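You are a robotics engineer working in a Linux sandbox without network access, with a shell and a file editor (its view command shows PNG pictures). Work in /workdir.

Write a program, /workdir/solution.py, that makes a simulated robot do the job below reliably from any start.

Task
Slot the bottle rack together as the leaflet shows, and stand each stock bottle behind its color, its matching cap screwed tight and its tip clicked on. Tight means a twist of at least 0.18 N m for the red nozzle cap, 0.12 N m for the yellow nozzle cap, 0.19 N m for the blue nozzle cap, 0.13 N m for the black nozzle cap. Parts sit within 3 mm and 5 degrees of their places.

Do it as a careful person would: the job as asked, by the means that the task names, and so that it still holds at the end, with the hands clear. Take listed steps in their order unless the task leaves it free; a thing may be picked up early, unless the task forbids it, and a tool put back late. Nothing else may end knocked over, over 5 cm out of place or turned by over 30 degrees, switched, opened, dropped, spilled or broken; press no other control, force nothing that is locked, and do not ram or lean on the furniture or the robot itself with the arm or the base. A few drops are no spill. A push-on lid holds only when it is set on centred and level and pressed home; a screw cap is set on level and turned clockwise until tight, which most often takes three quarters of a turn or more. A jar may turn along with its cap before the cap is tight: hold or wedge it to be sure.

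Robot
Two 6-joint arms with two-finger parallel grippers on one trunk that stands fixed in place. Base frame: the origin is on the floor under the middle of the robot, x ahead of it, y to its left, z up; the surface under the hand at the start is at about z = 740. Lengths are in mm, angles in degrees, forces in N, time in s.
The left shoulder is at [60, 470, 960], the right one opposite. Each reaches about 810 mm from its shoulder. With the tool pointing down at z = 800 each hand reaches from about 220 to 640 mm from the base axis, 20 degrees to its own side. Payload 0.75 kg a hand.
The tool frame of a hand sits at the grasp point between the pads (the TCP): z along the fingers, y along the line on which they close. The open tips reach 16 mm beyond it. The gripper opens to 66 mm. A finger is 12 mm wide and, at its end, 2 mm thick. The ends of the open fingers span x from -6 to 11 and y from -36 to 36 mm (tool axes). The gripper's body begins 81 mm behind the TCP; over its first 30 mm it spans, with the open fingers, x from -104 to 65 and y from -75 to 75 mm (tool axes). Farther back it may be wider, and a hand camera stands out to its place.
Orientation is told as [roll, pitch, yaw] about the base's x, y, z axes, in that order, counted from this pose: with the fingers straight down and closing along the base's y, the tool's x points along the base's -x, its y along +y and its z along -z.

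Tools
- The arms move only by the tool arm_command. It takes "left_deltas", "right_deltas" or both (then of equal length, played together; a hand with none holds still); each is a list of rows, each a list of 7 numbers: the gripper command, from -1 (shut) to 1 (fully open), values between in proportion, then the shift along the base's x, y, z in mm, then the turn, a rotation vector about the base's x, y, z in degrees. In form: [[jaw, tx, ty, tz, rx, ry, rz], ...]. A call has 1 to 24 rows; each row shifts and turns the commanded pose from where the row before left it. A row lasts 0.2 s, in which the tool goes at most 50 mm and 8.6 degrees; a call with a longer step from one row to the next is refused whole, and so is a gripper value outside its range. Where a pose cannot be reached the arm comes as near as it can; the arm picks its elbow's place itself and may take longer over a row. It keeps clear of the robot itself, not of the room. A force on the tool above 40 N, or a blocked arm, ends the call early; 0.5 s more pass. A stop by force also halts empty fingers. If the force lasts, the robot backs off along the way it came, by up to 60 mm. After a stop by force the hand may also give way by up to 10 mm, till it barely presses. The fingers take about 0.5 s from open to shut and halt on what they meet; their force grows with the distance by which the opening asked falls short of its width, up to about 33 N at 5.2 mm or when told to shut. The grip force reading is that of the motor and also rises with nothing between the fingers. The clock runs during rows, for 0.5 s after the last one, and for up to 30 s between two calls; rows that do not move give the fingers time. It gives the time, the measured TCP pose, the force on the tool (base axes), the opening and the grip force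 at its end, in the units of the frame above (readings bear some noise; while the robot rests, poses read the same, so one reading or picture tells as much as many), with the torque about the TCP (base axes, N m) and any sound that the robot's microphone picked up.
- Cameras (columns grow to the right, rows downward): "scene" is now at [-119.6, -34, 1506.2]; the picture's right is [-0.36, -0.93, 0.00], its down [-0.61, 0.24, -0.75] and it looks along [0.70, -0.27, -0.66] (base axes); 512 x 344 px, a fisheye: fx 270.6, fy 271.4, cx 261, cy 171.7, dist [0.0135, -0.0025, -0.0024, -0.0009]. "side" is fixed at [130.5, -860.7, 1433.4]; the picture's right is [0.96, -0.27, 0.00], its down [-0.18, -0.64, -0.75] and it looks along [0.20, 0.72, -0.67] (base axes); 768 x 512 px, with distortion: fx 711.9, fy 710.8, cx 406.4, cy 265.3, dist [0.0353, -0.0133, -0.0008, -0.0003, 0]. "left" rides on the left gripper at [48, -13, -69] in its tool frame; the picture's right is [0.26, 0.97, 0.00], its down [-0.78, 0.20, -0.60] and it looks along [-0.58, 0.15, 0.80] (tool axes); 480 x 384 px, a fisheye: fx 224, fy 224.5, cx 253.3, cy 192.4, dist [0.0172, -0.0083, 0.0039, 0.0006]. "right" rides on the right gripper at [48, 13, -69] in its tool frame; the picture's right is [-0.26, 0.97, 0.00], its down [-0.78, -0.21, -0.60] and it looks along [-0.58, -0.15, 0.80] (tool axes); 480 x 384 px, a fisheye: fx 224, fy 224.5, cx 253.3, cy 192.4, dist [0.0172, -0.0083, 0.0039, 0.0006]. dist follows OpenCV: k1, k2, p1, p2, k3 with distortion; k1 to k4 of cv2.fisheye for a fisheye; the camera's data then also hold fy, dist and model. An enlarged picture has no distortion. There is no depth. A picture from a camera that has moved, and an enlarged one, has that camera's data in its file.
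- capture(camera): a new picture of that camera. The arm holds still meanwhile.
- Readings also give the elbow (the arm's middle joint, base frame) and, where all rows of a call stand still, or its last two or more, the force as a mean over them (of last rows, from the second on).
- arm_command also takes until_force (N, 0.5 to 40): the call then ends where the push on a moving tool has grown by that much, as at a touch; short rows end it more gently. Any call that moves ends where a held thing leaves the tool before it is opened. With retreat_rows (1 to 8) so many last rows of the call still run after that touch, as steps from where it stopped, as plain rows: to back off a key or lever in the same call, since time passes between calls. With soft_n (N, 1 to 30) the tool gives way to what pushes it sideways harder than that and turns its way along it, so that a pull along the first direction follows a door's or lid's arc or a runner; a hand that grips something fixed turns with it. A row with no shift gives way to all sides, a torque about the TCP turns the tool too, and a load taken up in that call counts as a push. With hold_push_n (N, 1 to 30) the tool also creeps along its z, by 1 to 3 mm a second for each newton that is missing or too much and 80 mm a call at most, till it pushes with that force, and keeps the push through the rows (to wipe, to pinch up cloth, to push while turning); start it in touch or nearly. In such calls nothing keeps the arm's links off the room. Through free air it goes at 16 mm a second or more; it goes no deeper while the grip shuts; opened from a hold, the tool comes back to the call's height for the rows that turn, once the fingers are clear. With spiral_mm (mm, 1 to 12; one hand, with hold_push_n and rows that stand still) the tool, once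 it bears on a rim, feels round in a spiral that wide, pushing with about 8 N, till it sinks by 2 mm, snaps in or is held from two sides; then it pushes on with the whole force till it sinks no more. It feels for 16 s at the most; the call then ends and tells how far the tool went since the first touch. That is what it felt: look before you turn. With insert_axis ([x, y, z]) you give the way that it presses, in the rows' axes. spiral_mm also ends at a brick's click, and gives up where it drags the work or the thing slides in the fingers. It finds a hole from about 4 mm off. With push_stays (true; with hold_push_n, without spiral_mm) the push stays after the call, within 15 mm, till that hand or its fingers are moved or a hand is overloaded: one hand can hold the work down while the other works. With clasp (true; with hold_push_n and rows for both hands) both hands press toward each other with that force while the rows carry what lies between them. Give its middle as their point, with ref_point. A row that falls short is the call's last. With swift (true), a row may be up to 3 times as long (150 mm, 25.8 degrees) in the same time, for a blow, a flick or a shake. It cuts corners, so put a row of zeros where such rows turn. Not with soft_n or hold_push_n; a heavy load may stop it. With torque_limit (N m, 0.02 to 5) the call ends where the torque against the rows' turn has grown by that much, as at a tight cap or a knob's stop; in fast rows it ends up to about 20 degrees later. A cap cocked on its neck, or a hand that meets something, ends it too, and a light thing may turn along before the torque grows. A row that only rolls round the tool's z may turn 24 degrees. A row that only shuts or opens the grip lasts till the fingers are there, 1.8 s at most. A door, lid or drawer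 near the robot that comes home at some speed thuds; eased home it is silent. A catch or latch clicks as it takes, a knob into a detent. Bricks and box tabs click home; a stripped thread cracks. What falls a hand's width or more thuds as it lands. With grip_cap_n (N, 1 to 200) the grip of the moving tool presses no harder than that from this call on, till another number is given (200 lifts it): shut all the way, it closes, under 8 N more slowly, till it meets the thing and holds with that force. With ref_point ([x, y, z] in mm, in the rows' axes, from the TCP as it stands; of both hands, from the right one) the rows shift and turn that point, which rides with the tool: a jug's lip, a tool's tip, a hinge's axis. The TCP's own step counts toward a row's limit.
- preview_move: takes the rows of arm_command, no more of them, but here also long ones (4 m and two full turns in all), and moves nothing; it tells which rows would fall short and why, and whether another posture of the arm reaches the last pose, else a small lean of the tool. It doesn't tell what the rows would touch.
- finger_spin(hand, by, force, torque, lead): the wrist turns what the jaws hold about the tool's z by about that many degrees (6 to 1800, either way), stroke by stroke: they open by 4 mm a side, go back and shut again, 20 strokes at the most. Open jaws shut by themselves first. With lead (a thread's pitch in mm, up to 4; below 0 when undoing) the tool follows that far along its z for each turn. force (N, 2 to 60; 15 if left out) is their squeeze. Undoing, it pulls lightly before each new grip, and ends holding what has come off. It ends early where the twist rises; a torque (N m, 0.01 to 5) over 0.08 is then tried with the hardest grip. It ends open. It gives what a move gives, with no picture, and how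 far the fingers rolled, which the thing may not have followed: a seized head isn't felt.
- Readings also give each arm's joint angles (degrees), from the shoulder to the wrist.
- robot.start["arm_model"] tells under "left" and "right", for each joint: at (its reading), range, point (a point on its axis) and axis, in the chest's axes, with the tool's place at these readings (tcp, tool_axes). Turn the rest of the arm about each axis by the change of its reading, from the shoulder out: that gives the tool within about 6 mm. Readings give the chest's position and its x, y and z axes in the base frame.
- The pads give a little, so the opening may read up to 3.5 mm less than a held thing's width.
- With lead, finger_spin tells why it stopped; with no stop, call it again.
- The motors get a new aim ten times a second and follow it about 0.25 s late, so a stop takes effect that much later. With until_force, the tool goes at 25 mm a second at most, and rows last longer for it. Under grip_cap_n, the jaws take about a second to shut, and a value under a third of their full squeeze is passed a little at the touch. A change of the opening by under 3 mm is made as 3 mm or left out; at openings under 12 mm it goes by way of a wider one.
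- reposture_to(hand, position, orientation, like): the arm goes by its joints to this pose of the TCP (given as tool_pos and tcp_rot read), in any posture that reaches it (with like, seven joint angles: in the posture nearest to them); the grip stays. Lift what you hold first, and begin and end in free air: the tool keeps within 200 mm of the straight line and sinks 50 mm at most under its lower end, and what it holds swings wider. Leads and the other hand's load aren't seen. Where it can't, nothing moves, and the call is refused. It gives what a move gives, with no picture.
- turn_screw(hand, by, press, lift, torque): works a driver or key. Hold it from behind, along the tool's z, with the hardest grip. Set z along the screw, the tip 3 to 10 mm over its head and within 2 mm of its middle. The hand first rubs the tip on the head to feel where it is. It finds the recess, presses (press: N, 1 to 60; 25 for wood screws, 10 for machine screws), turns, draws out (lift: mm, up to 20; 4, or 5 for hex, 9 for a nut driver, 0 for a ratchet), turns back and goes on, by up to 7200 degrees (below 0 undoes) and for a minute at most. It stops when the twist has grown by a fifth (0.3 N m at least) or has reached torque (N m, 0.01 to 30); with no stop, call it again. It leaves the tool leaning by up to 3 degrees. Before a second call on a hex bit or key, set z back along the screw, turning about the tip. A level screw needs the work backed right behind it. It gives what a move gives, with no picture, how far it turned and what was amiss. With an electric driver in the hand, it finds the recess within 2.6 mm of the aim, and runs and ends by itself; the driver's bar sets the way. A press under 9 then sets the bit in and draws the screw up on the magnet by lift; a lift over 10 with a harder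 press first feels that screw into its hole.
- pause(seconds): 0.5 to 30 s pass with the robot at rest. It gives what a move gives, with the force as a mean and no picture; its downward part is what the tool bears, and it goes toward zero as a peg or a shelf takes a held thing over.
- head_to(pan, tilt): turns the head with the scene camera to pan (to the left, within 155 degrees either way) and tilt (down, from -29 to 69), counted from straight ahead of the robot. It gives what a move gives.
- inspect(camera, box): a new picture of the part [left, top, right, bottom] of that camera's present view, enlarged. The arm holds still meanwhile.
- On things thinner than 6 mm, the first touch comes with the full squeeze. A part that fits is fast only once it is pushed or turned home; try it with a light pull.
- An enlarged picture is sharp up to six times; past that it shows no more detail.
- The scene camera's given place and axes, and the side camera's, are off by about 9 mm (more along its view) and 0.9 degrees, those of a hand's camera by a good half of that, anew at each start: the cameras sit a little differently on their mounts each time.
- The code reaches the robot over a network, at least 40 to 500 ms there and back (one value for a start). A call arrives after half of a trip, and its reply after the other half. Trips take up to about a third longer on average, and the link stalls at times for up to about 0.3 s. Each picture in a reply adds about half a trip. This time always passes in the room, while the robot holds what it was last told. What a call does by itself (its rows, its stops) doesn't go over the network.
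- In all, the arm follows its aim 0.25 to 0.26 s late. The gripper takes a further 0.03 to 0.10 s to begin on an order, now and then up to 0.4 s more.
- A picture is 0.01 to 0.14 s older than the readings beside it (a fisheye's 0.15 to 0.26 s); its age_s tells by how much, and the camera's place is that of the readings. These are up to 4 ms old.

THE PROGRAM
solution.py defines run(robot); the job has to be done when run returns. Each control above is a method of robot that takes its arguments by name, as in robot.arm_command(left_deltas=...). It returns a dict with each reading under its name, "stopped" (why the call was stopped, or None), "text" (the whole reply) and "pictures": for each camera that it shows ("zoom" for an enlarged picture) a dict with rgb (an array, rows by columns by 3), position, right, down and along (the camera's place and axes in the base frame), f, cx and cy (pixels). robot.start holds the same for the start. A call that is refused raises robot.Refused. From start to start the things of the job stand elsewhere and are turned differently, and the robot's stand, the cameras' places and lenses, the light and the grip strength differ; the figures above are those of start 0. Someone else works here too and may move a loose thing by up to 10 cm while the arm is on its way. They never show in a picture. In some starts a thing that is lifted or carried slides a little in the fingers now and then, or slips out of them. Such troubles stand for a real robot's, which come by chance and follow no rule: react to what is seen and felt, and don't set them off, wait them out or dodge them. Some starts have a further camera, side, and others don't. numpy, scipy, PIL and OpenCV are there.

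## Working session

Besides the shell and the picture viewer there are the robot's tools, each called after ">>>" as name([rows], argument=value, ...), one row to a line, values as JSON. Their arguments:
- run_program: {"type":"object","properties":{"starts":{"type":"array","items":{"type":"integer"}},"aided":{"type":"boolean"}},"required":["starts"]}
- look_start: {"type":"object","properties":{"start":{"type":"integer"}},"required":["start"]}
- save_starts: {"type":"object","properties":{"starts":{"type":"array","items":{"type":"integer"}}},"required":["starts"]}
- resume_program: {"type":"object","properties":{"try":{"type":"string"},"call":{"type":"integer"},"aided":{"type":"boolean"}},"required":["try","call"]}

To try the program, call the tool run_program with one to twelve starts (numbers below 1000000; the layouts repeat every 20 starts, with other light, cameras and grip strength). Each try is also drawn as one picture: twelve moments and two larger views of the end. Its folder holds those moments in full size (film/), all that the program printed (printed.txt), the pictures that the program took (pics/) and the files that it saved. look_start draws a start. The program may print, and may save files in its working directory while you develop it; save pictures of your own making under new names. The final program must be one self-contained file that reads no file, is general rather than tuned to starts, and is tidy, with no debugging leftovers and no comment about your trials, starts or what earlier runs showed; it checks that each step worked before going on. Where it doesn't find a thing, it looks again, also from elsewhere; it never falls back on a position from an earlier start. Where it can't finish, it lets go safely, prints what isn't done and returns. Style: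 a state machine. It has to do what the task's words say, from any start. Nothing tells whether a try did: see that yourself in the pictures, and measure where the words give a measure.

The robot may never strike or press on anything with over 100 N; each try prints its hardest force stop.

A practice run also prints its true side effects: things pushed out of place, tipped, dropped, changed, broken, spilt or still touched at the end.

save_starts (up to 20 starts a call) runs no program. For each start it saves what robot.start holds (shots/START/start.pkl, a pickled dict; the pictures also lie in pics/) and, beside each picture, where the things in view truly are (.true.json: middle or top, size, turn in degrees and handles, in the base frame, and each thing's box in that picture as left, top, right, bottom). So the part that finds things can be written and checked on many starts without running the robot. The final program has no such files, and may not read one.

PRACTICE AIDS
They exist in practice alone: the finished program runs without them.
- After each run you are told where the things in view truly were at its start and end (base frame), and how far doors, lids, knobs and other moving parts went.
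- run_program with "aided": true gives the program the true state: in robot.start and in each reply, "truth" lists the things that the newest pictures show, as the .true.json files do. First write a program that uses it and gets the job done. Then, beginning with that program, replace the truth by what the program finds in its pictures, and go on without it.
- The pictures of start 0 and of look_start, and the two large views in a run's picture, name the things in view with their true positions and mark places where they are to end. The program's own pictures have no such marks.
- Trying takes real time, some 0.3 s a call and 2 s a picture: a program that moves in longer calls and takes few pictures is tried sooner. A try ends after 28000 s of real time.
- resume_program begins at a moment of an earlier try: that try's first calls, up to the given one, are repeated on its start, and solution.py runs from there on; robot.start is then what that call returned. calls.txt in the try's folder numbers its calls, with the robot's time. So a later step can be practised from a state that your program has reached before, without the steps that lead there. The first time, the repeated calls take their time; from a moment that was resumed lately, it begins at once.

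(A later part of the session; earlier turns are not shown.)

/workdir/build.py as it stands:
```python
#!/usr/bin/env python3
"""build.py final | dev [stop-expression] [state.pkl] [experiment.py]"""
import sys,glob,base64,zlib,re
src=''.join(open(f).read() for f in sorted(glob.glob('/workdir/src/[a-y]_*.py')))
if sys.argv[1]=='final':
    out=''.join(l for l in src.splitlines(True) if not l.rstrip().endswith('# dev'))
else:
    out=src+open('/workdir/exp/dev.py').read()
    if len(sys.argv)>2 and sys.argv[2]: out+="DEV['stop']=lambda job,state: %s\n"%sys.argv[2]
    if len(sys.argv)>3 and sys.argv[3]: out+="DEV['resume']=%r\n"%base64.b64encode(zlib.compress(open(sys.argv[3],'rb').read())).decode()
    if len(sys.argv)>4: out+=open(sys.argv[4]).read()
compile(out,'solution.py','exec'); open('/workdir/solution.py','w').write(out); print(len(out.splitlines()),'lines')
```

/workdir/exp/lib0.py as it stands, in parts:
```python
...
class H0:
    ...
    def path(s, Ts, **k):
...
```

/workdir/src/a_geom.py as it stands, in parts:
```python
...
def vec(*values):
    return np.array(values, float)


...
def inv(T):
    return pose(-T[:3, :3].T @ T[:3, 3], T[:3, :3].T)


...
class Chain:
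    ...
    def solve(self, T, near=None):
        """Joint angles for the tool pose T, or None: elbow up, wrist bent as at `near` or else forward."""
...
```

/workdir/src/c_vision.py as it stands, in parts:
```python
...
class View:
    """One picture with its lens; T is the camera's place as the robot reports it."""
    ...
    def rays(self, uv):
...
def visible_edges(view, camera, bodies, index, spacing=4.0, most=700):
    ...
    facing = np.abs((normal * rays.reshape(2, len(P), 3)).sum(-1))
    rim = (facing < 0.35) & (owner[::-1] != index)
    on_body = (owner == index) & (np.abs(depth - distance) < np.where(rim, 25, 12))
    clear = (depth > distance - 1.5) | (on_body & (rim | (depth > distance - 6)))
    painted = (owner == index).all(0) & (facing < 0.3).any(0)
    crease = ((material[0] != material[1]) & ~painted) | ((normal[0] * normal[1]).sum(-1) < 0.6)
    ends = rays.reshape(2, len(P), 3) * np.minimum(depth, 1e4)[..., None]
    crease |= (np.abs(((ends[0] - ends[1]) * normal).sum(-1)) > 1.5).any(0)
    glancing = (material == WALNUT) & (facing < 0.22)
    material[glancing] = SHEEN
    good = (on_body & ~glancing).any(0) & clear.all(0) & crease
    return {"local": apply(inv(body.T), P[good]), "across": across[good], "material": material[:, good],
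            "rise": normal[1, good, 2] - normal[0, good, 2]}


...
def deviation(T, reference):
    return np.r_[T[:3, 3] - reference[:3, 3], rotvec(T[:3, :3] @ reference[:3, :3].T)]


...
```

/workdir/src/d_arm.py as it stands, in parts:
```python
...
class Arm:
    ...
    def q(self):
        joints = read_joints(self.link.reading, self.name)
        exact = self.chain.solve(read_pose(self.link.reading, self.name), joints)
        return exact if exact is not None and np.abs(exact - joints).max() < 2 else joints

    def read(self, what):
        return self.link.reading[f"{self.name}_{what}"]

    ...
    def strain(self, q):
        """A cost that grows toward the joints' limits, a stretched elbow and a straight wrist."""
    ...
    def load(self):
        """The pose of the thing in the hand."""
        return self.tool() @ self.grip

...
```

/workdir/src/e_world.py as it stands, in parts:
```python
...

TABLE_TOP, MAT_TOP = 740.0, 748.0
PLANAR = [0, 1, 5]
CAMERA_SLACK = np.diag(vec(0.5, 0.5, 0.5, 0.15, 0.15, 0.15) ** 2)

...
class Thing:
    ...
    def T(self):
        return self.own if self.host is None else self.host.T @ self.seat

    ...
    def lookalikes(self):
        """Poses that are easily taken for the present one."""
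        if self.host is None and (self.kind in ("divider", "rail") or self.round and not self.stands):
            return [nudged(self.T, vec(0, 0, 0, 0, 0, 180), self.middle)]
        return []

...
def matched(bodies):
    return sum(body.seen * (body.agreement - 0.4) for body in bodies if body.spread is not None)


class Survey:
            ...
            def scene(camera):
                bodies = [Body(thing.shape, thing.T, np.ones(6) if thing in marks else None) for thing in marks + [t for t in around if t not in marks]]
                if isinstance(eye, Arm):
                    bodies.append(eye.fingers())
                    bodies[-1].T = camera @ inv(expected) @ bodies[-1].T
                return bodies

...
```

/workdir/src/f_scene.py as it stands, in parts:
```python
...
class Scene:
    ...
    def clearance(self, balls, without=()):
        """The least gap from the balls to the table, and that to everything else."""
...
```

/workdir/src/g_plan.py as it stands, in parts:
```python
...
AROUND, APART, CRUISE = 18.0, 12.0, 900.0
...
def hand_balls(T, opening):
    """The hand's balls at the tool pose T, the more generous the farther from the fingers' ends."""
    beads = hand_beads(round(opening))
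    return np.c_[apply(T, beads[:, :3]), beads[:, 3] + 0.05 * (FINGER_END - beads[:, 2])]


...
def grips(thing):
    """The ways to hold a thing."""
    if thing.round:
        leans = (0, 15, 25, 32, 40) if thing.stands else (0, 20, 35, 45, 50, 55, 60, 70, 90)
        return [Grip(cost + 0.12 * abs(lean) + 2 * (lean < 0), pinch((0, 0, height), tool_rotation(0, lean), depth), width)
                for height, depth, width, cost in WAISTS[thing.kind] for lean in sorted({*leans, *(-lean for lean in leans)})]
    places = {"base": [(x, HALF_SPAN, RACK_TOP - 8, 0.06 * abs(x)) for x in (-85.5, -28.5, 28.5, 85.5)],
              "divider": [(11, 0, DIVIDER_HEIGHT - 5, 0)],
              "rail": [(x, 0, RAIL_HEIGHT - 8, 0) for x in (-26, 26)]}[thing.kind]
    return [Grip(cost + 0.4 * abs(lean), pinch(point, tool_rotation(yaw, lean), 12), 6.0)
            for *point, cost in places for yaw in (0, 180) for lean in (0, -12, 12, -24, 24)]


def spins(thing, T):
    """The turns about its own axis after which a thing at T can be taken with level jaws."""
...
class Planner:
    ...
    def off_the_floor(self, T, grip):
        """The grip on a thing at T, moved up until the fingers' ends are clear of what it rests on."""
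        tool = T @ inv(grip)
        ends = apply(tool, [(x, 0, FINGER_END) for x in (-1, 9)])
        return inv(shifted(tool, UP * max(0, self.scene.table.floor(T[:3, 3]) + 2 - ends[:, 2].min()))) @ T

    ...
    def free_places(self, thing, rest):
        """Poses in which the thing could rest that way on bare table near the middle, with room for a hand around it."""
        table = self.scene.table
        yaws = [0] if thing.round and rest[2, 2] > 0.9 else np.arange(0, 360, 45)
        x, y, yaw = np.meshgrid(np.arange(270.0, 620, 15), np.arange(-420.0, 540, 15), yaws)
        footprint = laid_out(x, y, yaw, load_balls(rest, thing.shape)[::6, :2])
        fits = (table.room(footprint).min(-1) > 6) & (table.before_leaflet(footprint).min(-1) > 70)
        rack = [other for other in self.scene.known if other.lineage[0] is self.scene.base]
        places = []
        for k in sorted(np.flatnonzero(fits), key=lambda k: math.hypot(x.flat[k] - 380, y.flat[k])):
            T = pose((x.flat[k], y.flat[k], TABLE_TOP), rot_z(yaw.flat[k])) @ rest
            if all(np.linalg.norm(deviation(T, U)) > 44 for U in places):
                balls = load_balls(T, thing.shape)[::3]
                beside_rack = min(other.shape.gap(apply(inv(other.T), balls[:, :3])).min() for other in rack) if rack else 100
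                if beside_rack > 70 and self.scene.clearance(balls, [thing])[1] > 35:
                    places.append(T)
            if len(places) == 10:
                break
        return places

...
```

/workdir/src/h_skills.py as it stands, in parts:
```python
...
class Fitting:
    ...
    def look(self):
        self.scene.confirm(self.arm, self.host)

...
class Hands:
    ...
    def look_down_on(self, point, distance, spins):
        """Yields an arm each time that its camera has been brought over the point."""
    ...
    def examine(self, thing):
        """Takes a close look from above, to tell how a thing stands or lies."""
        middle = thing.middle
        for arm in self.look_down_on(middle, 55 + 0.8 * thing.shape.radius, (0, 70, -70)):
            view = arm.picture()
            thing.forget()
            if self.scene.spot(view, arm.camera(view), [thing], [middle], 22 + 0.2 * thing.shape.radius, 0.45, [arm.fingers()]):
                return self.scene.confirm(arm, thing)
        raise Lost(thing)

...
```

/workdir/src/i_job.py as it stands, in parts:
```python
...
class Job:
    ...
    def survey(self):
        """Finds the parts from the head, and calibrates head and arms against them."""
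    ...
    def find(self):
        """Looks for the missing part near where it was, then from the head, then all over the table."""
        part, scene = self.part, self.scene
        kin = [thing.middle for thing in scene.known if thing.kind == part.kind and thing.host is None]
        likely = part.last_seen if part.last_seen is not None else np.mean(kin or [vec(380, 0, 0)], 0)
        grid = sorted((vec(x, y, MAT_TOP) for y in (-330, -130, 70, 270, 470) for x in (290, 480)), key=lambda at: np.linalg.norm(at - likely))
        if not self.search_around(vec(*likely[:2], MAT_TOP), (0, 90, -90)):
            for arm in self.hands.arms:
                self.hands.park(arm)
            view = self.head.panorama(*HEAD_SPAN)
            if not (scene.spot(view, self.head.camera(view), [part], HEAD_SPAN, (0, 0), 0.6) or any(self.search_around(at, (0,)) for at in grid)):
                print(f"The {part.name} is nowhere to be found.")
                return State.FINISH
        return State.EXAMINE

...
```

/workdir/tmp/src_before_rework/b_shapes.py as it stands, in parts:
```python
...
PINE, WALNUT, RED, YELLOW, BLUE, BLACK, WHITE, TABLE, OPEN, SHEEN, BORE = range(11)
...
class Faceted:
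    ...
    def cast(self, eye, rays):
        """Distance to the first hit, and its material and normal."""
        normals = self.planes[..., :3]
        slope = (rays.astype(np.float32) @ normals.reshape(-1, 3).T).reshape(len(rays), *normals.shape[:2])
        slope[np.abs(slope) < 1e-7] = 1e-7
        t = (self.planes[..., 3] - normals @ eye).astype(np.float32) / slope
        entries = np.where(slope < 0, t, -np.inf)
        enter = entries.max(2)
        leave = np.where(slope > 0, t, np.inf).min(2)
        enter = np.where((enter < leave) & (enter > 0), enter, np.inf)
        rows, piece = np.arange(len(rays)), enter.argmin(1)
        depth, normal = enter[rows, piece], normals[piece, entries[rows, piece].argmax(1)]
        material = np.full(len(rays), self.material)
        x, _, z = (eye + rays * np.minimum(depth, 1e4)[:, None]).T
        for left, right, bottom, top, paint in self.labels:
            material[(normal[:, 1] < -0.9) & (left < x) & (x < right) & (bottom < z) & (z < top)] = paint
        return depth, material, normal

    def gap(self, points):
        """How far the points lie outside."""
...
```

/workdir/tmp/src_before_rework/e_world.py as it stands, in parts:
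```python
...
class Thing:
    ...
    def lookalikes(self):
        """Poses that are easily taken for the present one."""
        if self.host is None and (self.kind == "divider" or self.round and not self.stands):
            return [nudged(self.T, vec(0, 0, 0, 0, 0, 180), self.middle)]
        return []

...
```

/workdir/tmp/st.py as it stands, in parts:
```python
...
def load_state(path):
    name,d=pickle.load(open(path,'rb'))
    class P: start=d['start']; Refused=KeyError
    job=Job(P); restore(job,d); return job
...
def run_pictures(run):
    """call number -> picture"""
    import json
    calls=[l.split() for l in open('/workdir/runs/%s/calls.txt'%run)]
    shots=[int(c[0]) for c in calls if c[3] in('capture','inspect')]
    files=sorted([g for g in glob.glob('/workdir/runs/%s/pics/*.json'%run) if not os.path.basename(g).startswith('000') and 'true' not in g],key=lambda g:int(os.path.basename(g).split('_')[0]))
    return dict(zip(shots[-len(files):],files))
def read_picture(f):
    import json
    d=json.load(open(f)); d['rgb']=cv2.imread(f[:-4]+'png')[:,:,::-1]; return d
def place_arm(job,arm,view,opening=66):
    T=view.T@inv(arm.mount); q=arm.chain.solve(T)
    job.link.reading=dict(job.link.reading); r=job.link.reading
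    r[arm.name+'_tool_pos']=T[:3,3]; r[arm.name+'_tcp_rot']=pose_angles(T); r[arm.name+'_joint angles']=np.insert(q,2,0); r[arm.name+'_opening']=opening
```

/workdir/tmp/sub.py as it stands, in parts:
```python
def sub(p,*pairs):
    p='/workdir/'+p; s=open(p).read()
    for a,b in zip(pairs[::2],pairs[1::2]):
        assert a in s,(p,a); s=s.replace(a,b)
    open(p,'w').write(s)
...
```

View /tmp/v.png

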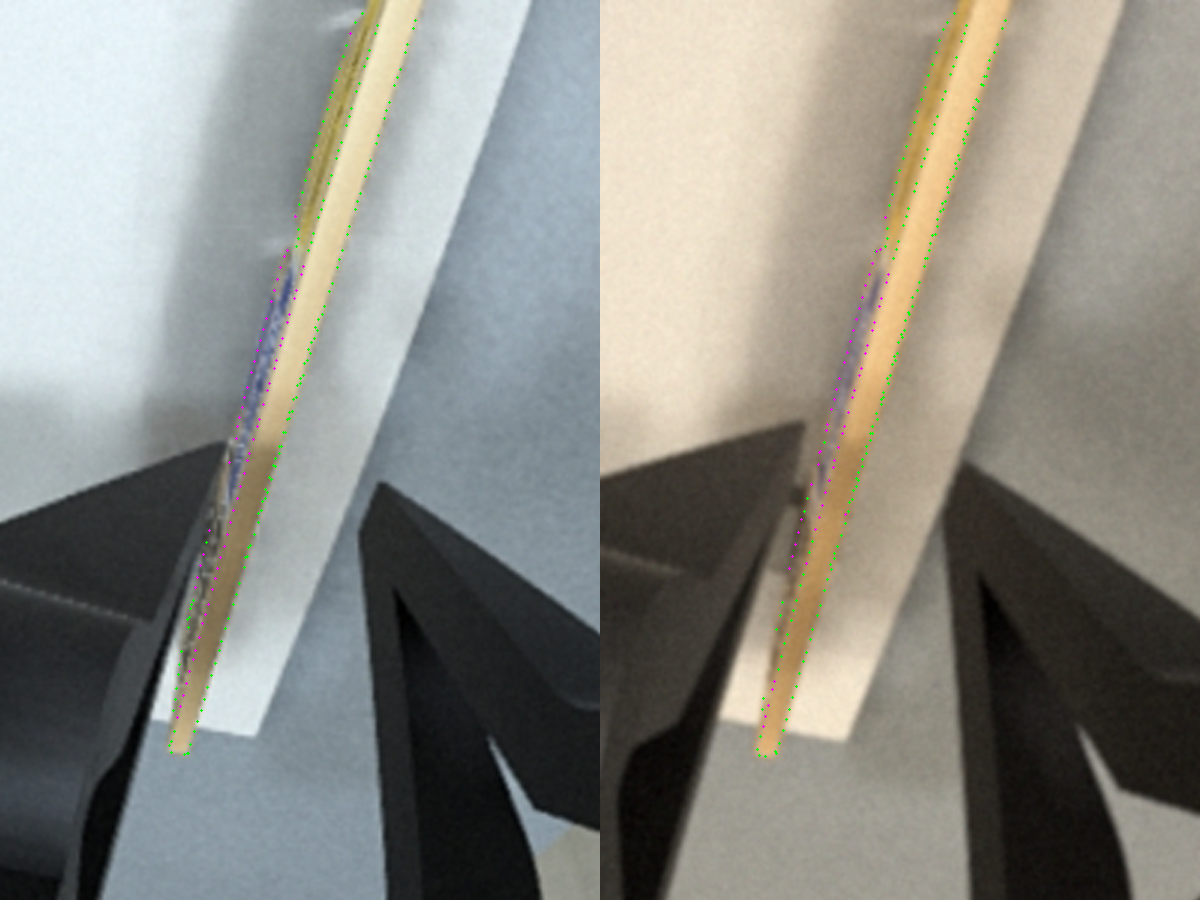

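```bash
cd /workdir; export OMP_NUM_THREADS=1 OPENBLAS_NUM_THREADS=1; cat > /tmp/e.py <<'E'
exec(open('/workdir/tmp/sub.py').read())
sub('src/b_shapes.py','''        for left, right, bottom, top, paint in self.labels:
            material[(normal[:, 1] < -0.9) & (left < x) & (x < right) & (bottom < z) & (z < top)] = paint
''','''        for left, right, bottom, top, paint in self.labels:
            material[(normal[:, 1] < -0.9) & (left < x) & (x < right) & (bottom < z) & (z < top)] = paint
        if self.labels:
            material[(normal[:, 1] < -0.9) & (rays[:, 1] < 0.3)] = SHEEN
''')
sub('src/c_vision.py','''    glancing = (material == WALNUT) & (facing < 0.22)
''','''    glancing = (material == SHEEN) | ((material == WALNUT) & (facing < 0.22))
''')
sub('src/e_world.py','''self.kind in ("divider", "rail") or''','''self.kind == "divider" or''')
sub('src/h_skills.py','''        middle = thing.middle
        for arm in self.look_down_on(middle, 55 + 0.8 * thing.shape.radius, (0, 70, -70)):
''','''        middle, across = thing.middle, thing.T[:3, 1] * (1, 1, 0) * (not thing.round)
        aside = math.copysign(75, across @ (TABLE_MIDDLE - middle)) * across
        for arm in self.look_down_on(middle + aside, 55 + 0.8 * thing.shape.radius, (0, 70, -70)):
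''')
sub('src/e_world.py','''TABLE_TOP, MAT_TOP = 740.0, 748.0
''','''TABLE_TOP, MAT_TOP = 740.0, 748.0
TABLE_MIDDLE = vec(380, 0, TABLE_TOP)
''')
sub('src/g_plan.py',"math.hypot(x.flat[k] - 380, y.flat[k])","math.dist((x.flat[k], y.flat[k]), TABLE_MIDDLE[:2])")
sub('src/i_job.py',"[vec(380, 0, 0)]","[TABLE_MIDDLE]")
E
python /tmp/e.py; cat > /tmp/t.py <<'E'
exec(open('/workdir/tmp/st.py').read())
def seen(scene, arm, view, best, expected, chain, fits): print([ (round(b.agreement,2),b.seen) for b in best.free],[round(matched(f[2])) for f in fits], deviation(expected@inv(best.camera)@best.free[0].T,chain[0].T).round(1))
for run in ('017_start135','017_start126','017_start121','017_start112','017_start129'):
    L=open(f'/workdir/runs/{run}/log.txt').read().split('\n'); i=[k for k,l in enumerate(L) if 'STATE TAKE slot in the rail' in l][0]
    c=int(L[i][1:].split()[0]); job=load_state(f'/workdir/runs/{run}/state_{c:04d}.pkl'); pics=run_pictures(run); n=min(k for k in pics if k>c)
    arm=job.hands.left; v=View(read_picture(pics[n]),arm.cast); place_arm(job,arm,v,24); arm.picture=lambda:v
    job.scene.look(arm,job.scene.rail,shift=4); print(run,c)
# why no plan for the lying tip
n=100
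fs=sorted(glob.glob(f'/tmp/mock/{n}/state_*.pkl'),key=os.path.getmtime)
for f in fs[-25:]:
    name,d=pickle.load(open(f,'rb'))
    if name in('TAKE',) and 'yellow tip' in d['step'][0]: break
d=pickle.load(open(f'/tmp/mock/{n}/survey.pkl','rb')); d['start']=pickle.load(open(f'/workdir/shots/{n%20}/start.pkl','rb')); pickle.dump(('x',d),open('/tmp/s.pkl','wb'))
job=load_state('/tmp/s.pkl'); t=job.scene.tips['yellow']; pl=job.planner; print(t.T.round(2)); arm=job.hands.right
for cost,nom,w in grips(t)[::3]:
    for spin in spins(t,t.T):
        g=pl.off_the_floor(t.T@spin,nom); T=t.T@spin@inv(g); q=arm.solve(T); print(round(cost,1),q.round(),round(arm.strain(q),1),np.round(job.scene.clearance(hand_balls(T,w+AROUND)),1))
E
python /tmp/t.py
```

```text
[(np.float64(0.95), 182)] [99] [-0.6  1.3 -0.3  0.3 -0.1 -0.2]
017_start135 294
[(np.float64(0.94), 182)] [98] [ 1.   0.9 -0.2  0.3 -0.2 -0.2]
017_start126 290
[(np.float64(0.98), 185)] [108] [-0.5  0.9 -0.1  0.5 -0.5 -0.3]
017_start121 320
[(np.float64(0.91), 175)] [90] [ 0.1  0.4 -0.2  0.2 -0.1 -0.3]
017_start112 333
[(np.float64(0.96), 182)] [101] [ 0.8  0.6 -0.5  0.4 -0.1 -0.2]
017_start129 376
[[  -0.     -0.72   -0.69  249.57]
 [   0.     -0.69    0.72 -407.27]
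 [  -1.      0.      0.    754.  ]
 [   0.      0.      0.      1.  ]]
12.8 [ 20.   8. 153.   0.  19.  67.] 16.0 [ 2.2 -1. ]
12.8 [ 20. 103.  93.  -0. 164. 113.] inf [-254.8   -2.1]
8.6 [ 57.  17. 155. -66.  37. 168.] inf [  2.4 -33.9]
8.6 [ 57.  98. 103. -54. 136.  29.] inf [-219.1  -62.6]
6.2 [  72.   32.  149.  -63.   54. -179.] inf [  0.8 -54.7]
6.2 [ 72.  87. 112. -53. 115.  19.] inf [-168.7  -99. ]
2.4 [  78.   76.  120.  -52.  100. -166.] inf [-112.9 -119. ]
2.4 [ 78.  47. 141. -58.  66.   7.] 5.2 [-64.4 -85.7]
6.0 [  63.   94.  106.  -52.  130. -155.] inf [-203.1  -77. ]
6.0 [ 63.  22. 153. -66.  42.  -6.] 12.1 [  2.2 -68.1]
8.4 [  44.  102.   98.  -47.  152. -134.] inf [-240.8  -54.2]
8.4 [ 44.  10. 157. -57.  24. -35.] 19.0 [  2.3 -30.5]
```

```bash
cd /workdir; sed -i 's/else (0, 20, 35, 45, 50, 55, 60, 70, 90)/else (0, 10, 20, 35, 45, 50, 55, 60, 70, 90)/' src/g_plan.py; ./build.py dev
```

```text
2511 lines
```

>>> run_program(starts=[140,142,145,147,151,156], aided=true)

```text
start 140: the program ran to its end; ended at 1716 s after 1020 calls; force stops 1, the hardest at 44 N; side effects: none; picture: runs/024_start140/film.png
truly, at the start (base frame, mm): bottle rack base middle [397.0, -34.0, 771.0], turned -54.0 degrees; labeled front rail middle [409.0, 375.0, 773.0], turned 1.0 degrees; slotted divider middle [336.0, 303.0, 774.0], turned -89.0 degrees; slotted divider middle [337.0, 248.0, 774.0], turned -89.0 degrees; slotted divider middle [338.0, 193.0, 774.0], turned -89.0 degrees; slotted divider middle [486.0, 282.0, 774.0], turned -89.0 degrees; slotted divider middle [488.0, 227.0, 774.0], turned -89.0 degrees; red stock bottle middle [500.0, -289.0, 801.0], turned -85.0 degrees; yellow stock bottle middle [415.0, -297.0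, 801.0], turned -85.0 degrees; blue stock bottle middle [509.0, -388.0, 801.0], turned -85.0 degrees; black stock bottle middle [422.0, -387.0, 801.0], turned 175.0 degrees; red nozzle cap middle [322.0, -325.0, 765.0], turned -85.0 degrees; red nozzle tip middle [254.0, -452.0, 757.0], turned -85.0 degrees; yellow nozzle cap middle [333.0, -445.0, 765.0], turned -85.0 degrees; yellow nozzle tip middle [248.0, -392.0, 757.0], turned -85.0 degrees; blue nozzle cap middle [317.0, -265.0, 765.0], turned -85.0 degrees
truly, at the end (base frame, mm): bottle rack base middle [370.0, 74.0, 771.0], turned 180.0 degrees; labeled front rail middle [370.0, 103.0, 777.0], turned 180.0 degrees; slotted divider middle [313.0, 75.0, 775.0], turned 179.0 degrees; slotted divider middle [370.0, 74.0, 775.0], turned 179.0 degrees; slotted divider middle [427.0, 74.0, 775.0], turned 179.0 degrees; slotted divider middle [256.0, 75.0, 775.0], turned 180.0 degrees; slotted divider middle [484.0, 73.0, 775.0], turned 179.0 degrees; red stock bottle middle [456.0, 71.0, 805.0], turned -49.0 degrees; yellow stock bottle middle [399.0, 76.0, 805.0], turned -43.0 degrees; blue stock bottle middle [342.0, 76.0, 805.0], turned -167.0 degrees; black stock bottle middle [286.0, 77.0, 805.0], turned 114.0 degrees; red nozzle cap middle [456.0, 71.0, 864.0], turned -140.0 degrees; red nozzle tip middle [456.0, 71.0, 875.0], turned 127.0 degrees; yellow nozzle cap middle [399.0, 76.0, 864.0], turned -20.0 degrees; yellow nozzle tip middle [399.0, 76.0, 875.0], turned 79.0 degrees; blue nozzle cap middle [342.0, 76.0, 864.0], turned -126.0 degrees
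Trouble: the right arm was stopped: stopped in row 1 (right hand): the force on the tool passed its limit at 44 N (the readings are from after the stop); the commanded pose is now the measured one
Trouble: the right arm was stopped: stopped in row 1 (right hand): the held thing left the tool; the commanded pose is now the measured one
The black tip has slipped from the fingers.
Trouble: the black tip is not where it was
The black tip is nowhere to be found.
Not done: click the black tip on

start 142: the program ran to its end; ended at 2412 s after 1357 calls; force stops 1, the hardest at 40 N; side effects: none; picture: runs/024_start142/film.png
truly, at the start (base frame, mm): bottle rack base middle [442.0, 158.0, 771.0], turned -20.0 degrees; labeled front rail middle [498.0, 564.0, 773.0], turned 5.0 degrees; slotted divider middle [429.0, 488.0, 774.0], turned -85.0 degrees; slotted divider middle [434.0, 433.0, 774.0], turned -85.0 degrees; slotted divider middle [439.0, 378.0, 774.0], turned -85.0 degrees; slotted divider middle [581.0, 476.0, 774.0], turned -85.0 degrees; slotted divider middle [586.0, 421.0, 774.0], turned -85.0 degrees; red stock bottle middle [599.0, -124.0, 801.0], turned -84.0 degrees; yellow stock bottle middle [514.0, -133.0, 801.0], turned -84.0 degrees; blue stock bottle middle [610.0, -223.0, 801.0], turned -84.0 degrees; black stock bottle middle [525.0, -232.0, 801.0], turned -84.0 degrees; red nozzle cap middle [422.0, -163.0, 765.0], turned -84.0 degrees; red nozzle tip middle [353.0, -306.0, 754.0], turned -78.0 degrees; yellow nozzle cap middle [435.0, -283.0, 765.0], turned -84.0 degrees; yellow nozzle tip middle [349.0, -232.0, 757.0], turned -84.0 degrees; blue nozzle cap middle [416.0, -104.0, 765.0], turned -84.0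 degrees
truly, at the end (base frame, mm): bottle rack base middle [388.0, 152.0, 771.0], turned 146.0 degrees; labeled front rail middle [404.0, 176.0, 777.0], turned 146.0 degrees; slotted divider middle [388.0, 152.0, 775.0], turned 146.0 degrees; slotted divider middle [436.0, 120.0, 775.0], turned 146.0 degrees; slotted divider middle [294.0, 216.0, 775.0], turned 147.0 degrees; slotted divider middle [341.0, 184.0, 775.0], turned 146.0 degrees; slotted divider middle [483.0, 89.0, 775.0], turned 146.0 degrees; red stock bottle middle [457.0, 103.0, 805.0], turned -71.0 degrees; yellow stock bottle middle [413.0, 133.0, 805.0], turned -17.0 degrees; blue stock bottle middle [363.0, 166.0, 805.0], turned 102.0 degrees; black stock bottle middle [317.0, 202.0, 805.0], turned -110.0 degrees; red nozzle cap middle [457.0, 103.0, 864.0], turned -87.0 degrees; red nozzle tip middle [353.0, -304.0, 754.0], turned 10.0 degrees; yellow nozzle cap middle [413.0, 133.0, 864.0], turned -73.0 degrees; yellow nozzle tip middle [349.0, -230.0, 757.0], turned -84.0 degrees; blue nozzle cap middle [363.0, 166.0, 864.0], turned 107.0 degrees
Trouble: the notches of the divider do not meet
Trouble: the notches of the divider do not meet
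Trouble: the notches of the divider do not meet
Trouble: the rail can't be brought to its place as it is held
Trouble: the rail can't be brought to its place as it is held
Trouble: the rail can't be brought to its place as it is held
Trouble: the yellow cap is not where it was
Trouble: the black cap is not where it was
Trouble: the left arm was stopped: stopped in row 3 (left hand): the force on the tool passed its limit at 40 N (the readings are from after the stop); the commanded pose is now the measured one
Trouble: the black tip does not click on
The black tip has slipped from the fingers.
Trouble: the black tip is not where it was
Trouble: the black tip is not where it was
Trouble: the black tip is not where it was
Trouble: the black tip is not where it was
Not done: click the black tip on; click the blue tip on; click the yellow tip on; click the red tip on

start 145: the program ran to its end; ended at 1685 s after 1030 calls; force stops 0; side effects: none; picture: runs/024_start145/film.png
truly, at the start (base frame, mm): bottle rack base middle [472.0, 172.0, 771.0], turned 50.0 degrees; labeled front rail middle [487.0, 568.0, 773.0], turned 2.0 degrees; slotted divider middle [414.0, 495.0, 774.0], turned -88.0 degrees; slotted divider middle [416.0, 440.0, 774.0], turned -88.0 degrees; slotted divider middle [418.0, 386.0, 774.0], turned -88.0 degrees; slotted divider middle [565.0, 475.0, 774.0], turned -88.0 degrees; slotted divider middle [567.0, 421.0, 774.0], turned -88.0 degrees; red stock bottle middle [619.0, -123.0, 801.0], turned -11.0 degrees; yellow stock bottle middle [520.0, -109.0, 801.0], turned -92.0 degrees; blue stock bottle middle [602.0, -211.0, 801.0], turned -92.0 degrees; black stock bottle middle [517.0, -208.0, 801.0], turned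 -92.0 degrees; red nozzle cap middle [425.0, -125.0, 765.0], turned -92.0 degrees; red nozzle tip middle [341.0, -242.0, 757.0], turned -92.0 degrees; yellow nozzle cap middle [421.0, -245.0, 765.0], turned -92.0 degrees; yellow nozzle tip middle [323.0, -193.0, 754.0], turned 80.0 degrees; blue nozzle cap middle [427.0, -65.0, 765.0], turned -92.0 degrees
truly, at the end (base frame, mm): bottle rack base middle [405.0, 126.0, 771.0], turned 151.0 degrees; labeled front rail middle [419.0, 152.0, 777.0], turned 151.0 degrees; slotted divider middle [355.0, 154.0, 775.0], turned 151.0 degrees; slotted divider middle [405.0, 126.0, 775.0], turned 151.0 degrees; slotted divider middle [505.0, 71.0, 775.0], turned 151.0 degrees; slotted divider middle [305.0, 182.0, 775.0], turned 151.0 degrees; slotted divider middle [455.0, 99.0, 775.0], turned 151.0 degrees; red stock bottle middle [478.0, 84.0, 805.0], turned -78.0 degrees; yellow stock bottle middle [430.0, 110.0, 805.0], turned -170.0 degrees; blue stock bottle middle [381.0, 139.0, 805.0], turned 138.0 degrees; black stock bottle middle [331.0, 169.0, 805.0], turned 115.0 degrees; red nozzle cap middle [478.0, 84.0, 864.0], turned -51.0 degrees; red nozzle tip middle [478.0, 84.0, 875.0], turned 134.0 degrees; yellow nozzle cap middle [430.0, 110.0, 864.0], turned -127.0 degrees; yellow nozzle tip middle [430.0, 110.0, 875.0], turned -134.0 degrees; blue nozzle cap middle [381.0, 139.0, 864.0], turned 157.0 degrees
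Trouble: the divider can't be brought to its place as it is held
Trouble: the divider can't be brought to its place as it is held
Trouble: the divider can't be brought to its place as it is held
Trouble: the blue cap is not where it was
Trouble: the black cap is not where it was
The rack is together and filled.

start 147: the program ran to its end; ended at 1967 s after 1358 calls; force stops 0; side effects: none; picture: runs/024_start147/film.png
truly, at the start (base frame, mm): bottle rack base middle [393.0, 174.0, 771.0], turned 62.0 degrees; labeled front rail middle [443.0, 595.0, 773.0], turned 0.0 degrees; slotted divider middle [368.0, 524.0, 774.0], turned -90.0 degrees; slotted divider middle [368.0, 469.0, 774.0], turned -90.0 degrees; slotted divider middle [368.0, 414.0, 774.0], turned -90.0 degrees; slotted divider middle [518.0, 500.0, 774.0], turned -90.0 degrees; slotted divider middle [518.0, 445.0, 774.0], turned -90.0 degrees; red stock bottle middle [551.0, -151.0, 801.0], turned -90.0 degrees; yellow stock bottle middle [466.0, -150.0, 801.0], turned -90.0 degrees; blue stock bottle middle [557.0, -237.0, 801.0], turned 46.0 degrees; black stock bottle middle [466.0, -250.0, 801.0], turned -90.0 degrees; red nozzle cap middle [356.0, -157.0, 765.0], turned 89.0 degrees; red nozzle tip middle [290.0, -289.0, 757.0], turned -90.0 degrees; yellow nozzle cap middle [370.0, -290.0, 765.0], turned -90.0 degrees; yellow nozzle tip middle [291.0, -229.0, 757.0], turned -90.0 degrees; blue nozzle cap middle [372.0, -110.0, 765.0], turned -90.0 degrees
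truly, at the end (base frame, mm): bottle rack base middle [377.0, 161.0, 771.0], turned 161.0 degrees; labeled front rail middle [387.0, 188.0, 777.0], turned 161.0 degrees; slotted divider middle [324.0, 180.0, 775.0], turned 160.0 degrees; slotted divider middle [378.0, 161.0, 775.0], turned 160.0 degrees; slotted divider middle [485.0, 123.0, 775.0], turned 161.0 degrees; slotted divider middle [270.0, 199.0, 775.0], turned 161.0 degrees; slotted divider middle [431.0, 142.0, 775.0], turned 160.0 degrees; red stock bottle middle [458.0, 132.0, 805.0], turned 105.0 degrees; yellow stock bottle middle [404.0, 152.0, 805.0], turned 73.0 degrees; blue stock bottle middle [350.0, 169.0, 805.0], turned -104.0 degrees; black stock bottle middle [297.0, 191.0, 805.0], turned 110.0 degrees; red nozzle cap middle [458.0, 132.0, 864.0], turned 16.0 degrees; red nozzle tip middle [458.0, 132.0, 875.0], turned -128.0 degrees; yellow nozzle cap middle [404.0, 152.0, 864.0], turned -96.0 degrees; yellow nozzle tip middle [404.0, 152.0, 875.0], turned 100.0 degrees; blue nozzle cap middle [350.0, 169.0, 864.0], turned 34.0 degrees
Trouble: the notches of the rail do not meet
Trouble: the rail does not enter its slot
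Trouble: the rail does not enter its slot
Trouble: the yellow cap is not where it was
Trouble: the black bottle is not where it was
Trouble: the black bottle is not where it was
Trouble: the black bottle is not where it was
Trouble: the right arm can't get to [456. 120. 905.]
Trouble: the red tip can't be brought to its place as it is held
Trouble: the red tip can't be brought to its place as it is held
The rack is together and filled.

start 151: the program ran to its end; ended at 671 s after 451 calls; force stops 0; side effects: none; picture: runs/024_start151/film.png
truly, at the start (base frame, mm): bottle rack base middle [434.0, 42.0, 771.0], turned 132.0 degrees; labeled front rail middle [361.0, 494.0, 773.0], turned 5.0 degrees; slotted divider middle [292.0, 419.0, 774.0], turned -85.0 degrees; slotted divider middle [296.0, 364.0, 774.0], turned -85.0 degrees; slotted divider middle [301.0, 309.0, 774.0], turned -85.0 degrees; slotted divider middle [443.0, 406.0, 774.0], turned -85.0 degrees; slotted divider middle [448.0, 351.0, 774.0], turned -85.0 degrees; red stock bottle middle [509.0, -197.0, 801.0], turned -84.0 degrees; yellow stock bottle middle [424.0, -206.0, 801.0], turned -84.0 degrees; blue stock bottle middle [520.0, -296.0, 801.0], turned -84.0 degrees; black stock bottle middle [435.0, -306.0, 801.0], turned -84.0 degrees; red nozzle cap middle [323.0, -245.0, 765.0], turned -140.0 degrees; red nozzle tip middle [266.0, -365.0, 757.0], turned -84.0 degrees; yellow nozzle cap middle [345.0, -356.0, 765.0], turned -84.0 degrees; yellow nozzle tip middle [259.0, -305.0, 757.0], turned -84.0 degrees; blue nozzle cap middle [325.0, -177.0, 765.0], turned -84.0 degrees
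truly, at the end (base frame, mm): bottle rack base middle [367.0, 117.0, 771.0], turned 173.0 degrees; labeled front rail middle [371.0, 146.0, 777.0], turned 173.0 degrees; slotted divider middle [310.0, 125.0, 775.0], turned 173.0 degrees; slotted divider middle [367.0, 117.0, 775.0], turned 173.0 degrees; slotted divider middle [424.0, 110.0, 775.0], turned 172.0 degrees; slotted divider middle [254.0, 132.0, 775.0], turned 173.0 degrees; slotted divider middle [480.0, 103.0, 775.0], turned 173.0 degrees; red stock bottle middle [452.0, 107.0, 805.0], turned 44.0 degrees; yellow stock bottle middle [397.0, 116.0, 805.0], turned 142.0 degrees; blue stock bottle middle [339.0, 121.0, 805.0], turned 174.0 degrees; black stock bottle middle [435.0, -306.0, 801.0], turned -84.0 degrees; red nozzle cap middle [323.0, -245.0, 765.0], turned -140.0 degrees; red nozzle tip middle [266.0, -365.0, 757.0], turned -84.0 degrees; yellow nozzle cap middle [345.0, -356.0, 765.0], turned -84.0 degrees; yellow nozzle tip middle [259.0, -305.0, 757.0], turned -84.0 degrees; blue nozzle cap middle [325.0, -177.0, 765.0], turned -84.0 degrees
Trouble: the black bottle is not where it was
Trouble: the black bottle is not where it was
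Trouble: the black bottle is not where it was
Trouble: the black bottle is not where it was
Trouble: the black bottle is not where it was
Trouble: the black bottle is not where it was
Trouble: the black bottle is not where it was
Trouble: the black bottle is not where it was
Not done: stand the black bottle in the rack; set the red cap on; set the yellow cap on; set the blue cap on; set the black cap on; screw the red cap tight; screw the yellow cap tight; screw the blue cap tight; screw the black cap tight; click the red tip on; click the yellow tip on; click the blue tip on; click the black tip on

start 156: the program ran to its end; ended at 843 s after 578 calls; force stops 0; side effects: none; picture: runs/024_start156/film.png
truly, at the start (base frame, mm): bottle rack base middle [425.0, 158.0, 771.0], turned -141.0 degrees; labeled front rail middle [421.0, 511.0, 773.0], turned 0.0 degrees; slotted divider middle [345.0, 441.0, 774.0], turned -90.0 degrees; slotted divider middle [345.0, 386.0, 774.0], turned -90.0 degrees; slotted divider middle [345.0, 331.0, 774.0], turned -90.0 degrees; slotted divider middle [495.0, 415.0, 774.0], turned -90.0 degrees; slotted divider middle [495.0, 360.0, 774.0], turned -90.0 degrees; red stock bottle middle [564.0, -109.0, 801.0], turned -85.0 degrees; yellow stock bottle middle [479.0, -116.0, 801.0], turned -85.0 degrees; blue stock bottle middle [587.0, -193.0, 801.0], turned -146.0 degrees; black stock bottle middle [487.0, -215.0, 801.0], turned -85.0 degrees; red nozzle cap middle [386.0, -143.0, 765.0], turned -85.0 degrees; red nozzle tip middle [331.0, -244.0, 754.0], turned 40.0 degrees; yellow nozzle cap middle [400.0, -253.0, 765.0], turned -169.0 degrees; yellow nozzle tip middle [311.0, -209.0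, 757.0], turned -85.0 degrees; blue nozzle cap middle [373.0, -71.0, 765.0], turned -61.0 degrees
truly, at the end (base frame, mm): bottle rack base middle [355.0, 136.0, 771.0], turned 164.0 degrees; labeled front rail middle [363.0, 163.0, 777.0], turned 164.0 degrees; slotted divider middle [300.0, 152.0, 775.0], turned 164.0 degrees; slotted divider middle [355.0, 136.0, 775.0], turned 164.0 degrees; slotted divider middle [410.0, 120.0, 775.0], turned 164.0 degrees; slotted divider middle [245.0, 167.0, 775.0], turned 164.0 degrees; slotted divider middle [464.0, 104.0, 775.0], turned 164.0 degrees; red stock bottle middle [564.0, -109.0, 801.0], turned -85.0 degrees; yellow stock bottle middle [479.0, -116.0, 801.0], turned -85.0 degrees; blue stock bottle middle [587.0, -193.0, 801.0], turned -146.0 degrees; black stock bottle middle [487.0, -215.0, 801.0], turned -85.0 degrees; red nozzle cap middle [386.0, -143.0, 765.0], turned -85.0 degrees; red nozzle tip middle [331.0, -244.0, 754.0], turned 40.0 degrees; yellow nozzle cap middle [400.0, -253.0, 765.0], turned -169.0 degrees; yellow nozzle tip middle [311.0, -209.0, 757.0], turned -85.0 degrees; blue nozzle cap middle [373.0, -71.0, 765.0], turned -61.0 degrees
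Trouble: the notches of the divider do not meet
Trouble: the divider does not enter its slot
Trouble: the notches of the divider do not meet
Trouble: the red bottle is not where it was
Trouble: the red bottle is not where it was
Trouble: the red bottle is not where it was
Trouble: the red bottle is not where it was
Trouble: the red bottle is not where it was
Trouble: the red bottle is not where it was
Trouble: the red bottle is not where it was
Trouble: the red bottle is not where it was
Not done: stand the red bottle in the rack; stand the yellow bottle in the rack; stand the blue bottle in the rack; stand the black bottle in the rack; set the red cap on; set the yellow cap on; set the blue cap on; set the black cap on; screw the red cap tight; screw the yellow cap tight; screw the blue cap tight; screw the black cap tight; click the red tip on; click the yellow tip on; click the blue tip on; click the black tip on
```

```bash
cd /workdir; ls runs/024_start145/film; grep -h "RECOVER" runs/024_start15[16]/log.txt | sed -n '1,2p;12,13p' | cut -c1-150; grep -B3 -A12 -m1 "RECOVER stand" runs/024_start151/log.txt | cut -c1-170
```

```text
00_0s.png
01_65s.png
02_122s.png
03_171s.png
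04_265s.png
05_408s.png
06_621s.png
07_805s.png
08_990s.png
09_1156s.png
10_1426s.png
11_1685s.png
[377 572] STATE RECOVER stand the black bottle in the rack the black bottle is not where it was
[391 596] STATE RECOVER stand the black bottle in the rack the black bottle is not where it was
[503 711] STATE RECOVER stand the red bottle in the rack the red bottle is not where it was
[513 728] STATE RECOVER stand the red bottle in the rack the red bottle is not where it was
[375 567] STATE TAKE stand the black bottle in the rack 
[375 567] plan black bottle 0 right 9.9 [25. 40. 79. -2. 87. -3.] [  75.   53.   52.  -18.   55. -135.] 25
[377 572]   look black bottle 0.41/143 [-0.1 -0.6 -2.5  0.  -0.1 -0. ] [1, 1]
[377 572] STATE RECOVER stand the black bottle in the rack the black bottle is not where it was
[380 576] STATE CHOOSE  
[380 576] STATE FIND stand the black bottle in the rack 
[382 578] spot black bottle [(0.34, [426.0, -303.0, 748.0], 1)]
[384 582] spot black bottle [(0.44, [440.0, -312.0, 748.0], 1)]
[386 588] spot black bottle [(0.64, [435.0, -304.0, 748.0], 1)]
[386 588] STATE EXAMINE stand the black bottle in the rack 
[388 592] spot black bottle [(0.36, [427.0, -301.0, 748.0], 1)]
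[390 596] spot black bottle [(0.67, [436.0, -304.0, 748.0], 1)]
[391 596]   look black bottle 0.46/142 [-0.2  0.5 -2.4  0.1 -0.  -0. ] [9, 9]
[391 596] STATE RECOVER stand the black bottle in the rack the black bottle is not where it was
[394 600] STATE CHOOSE  
[394 600] STATE FIND stand the black bottle in the rack 
```

View /workdir/runs/024_start145/film.png

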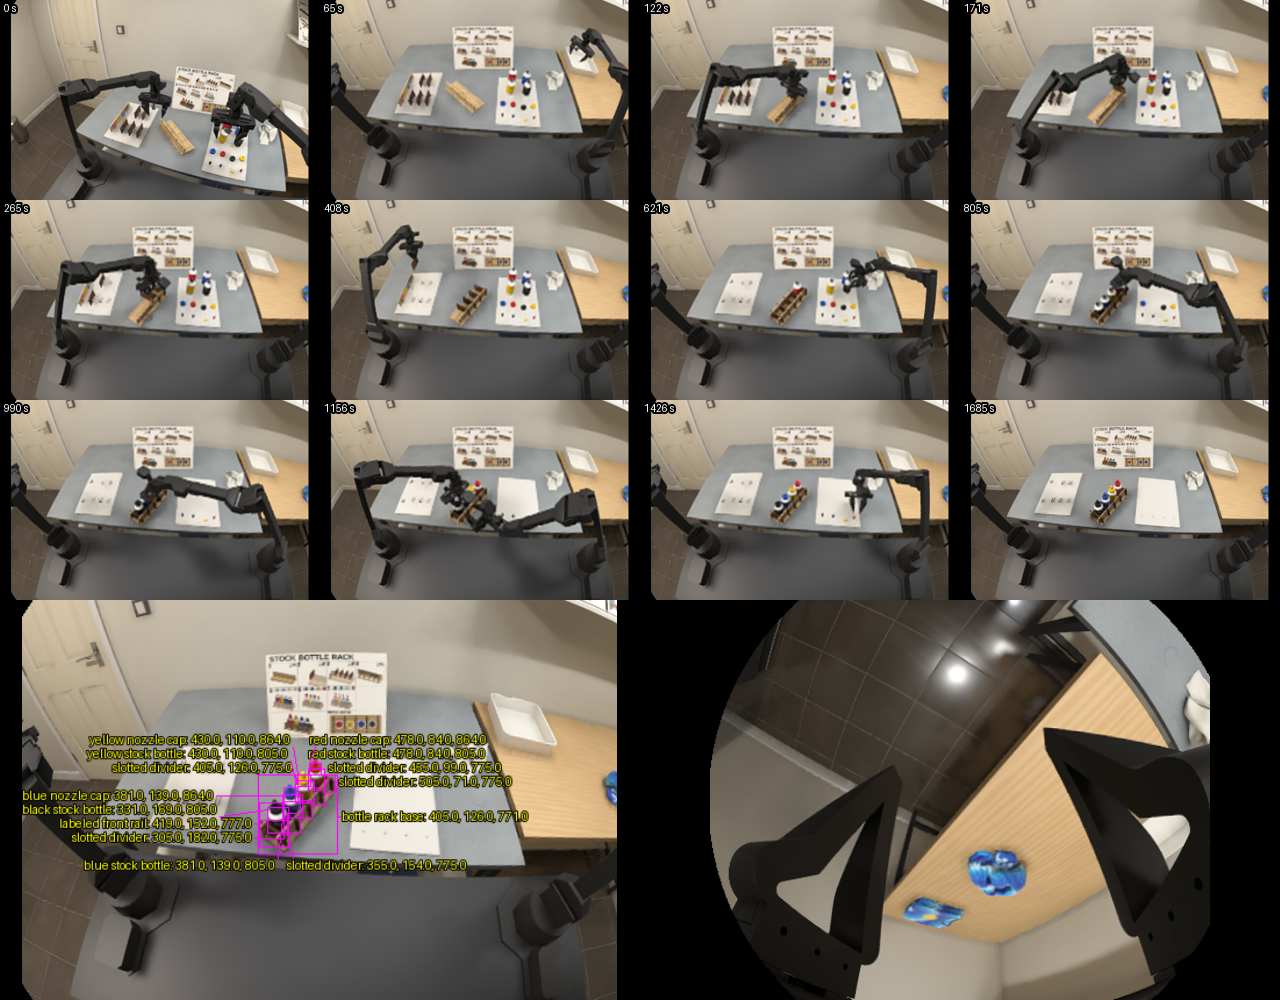

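```bash
cd /workdir; ls; ls src; wc -l src/*.py; ls runs | tail -20
```

```text
build.py
exp
pics
runs
shots
solution.py
src
start0
tmp
a_geom.py
b_shapes.py
c_vision.py
d_arm.py
e_world.py
f_scene.py
g_plan.py
h_skills.py
i_job.py
   156 src/a_geom.py
   244 src/b_shapes.py
   423 src/c_vision.py
   278 src/d_arm.py
   266 src/e_world.py
   140 src/f_scene.py
   259 src/g_plan.py
   387 src/h_skills.py
   265 src/i_job.py
  2418 total
016_start117
016_start119
017_start112
017_start121
017_start126
017_start129
017_start133
017_start135
018_start121
019_start121
020_start121
021_start121
022_start121
023_start121
024_start140
024_start142
024_start145
024_start147
024_start151
024_start156
```

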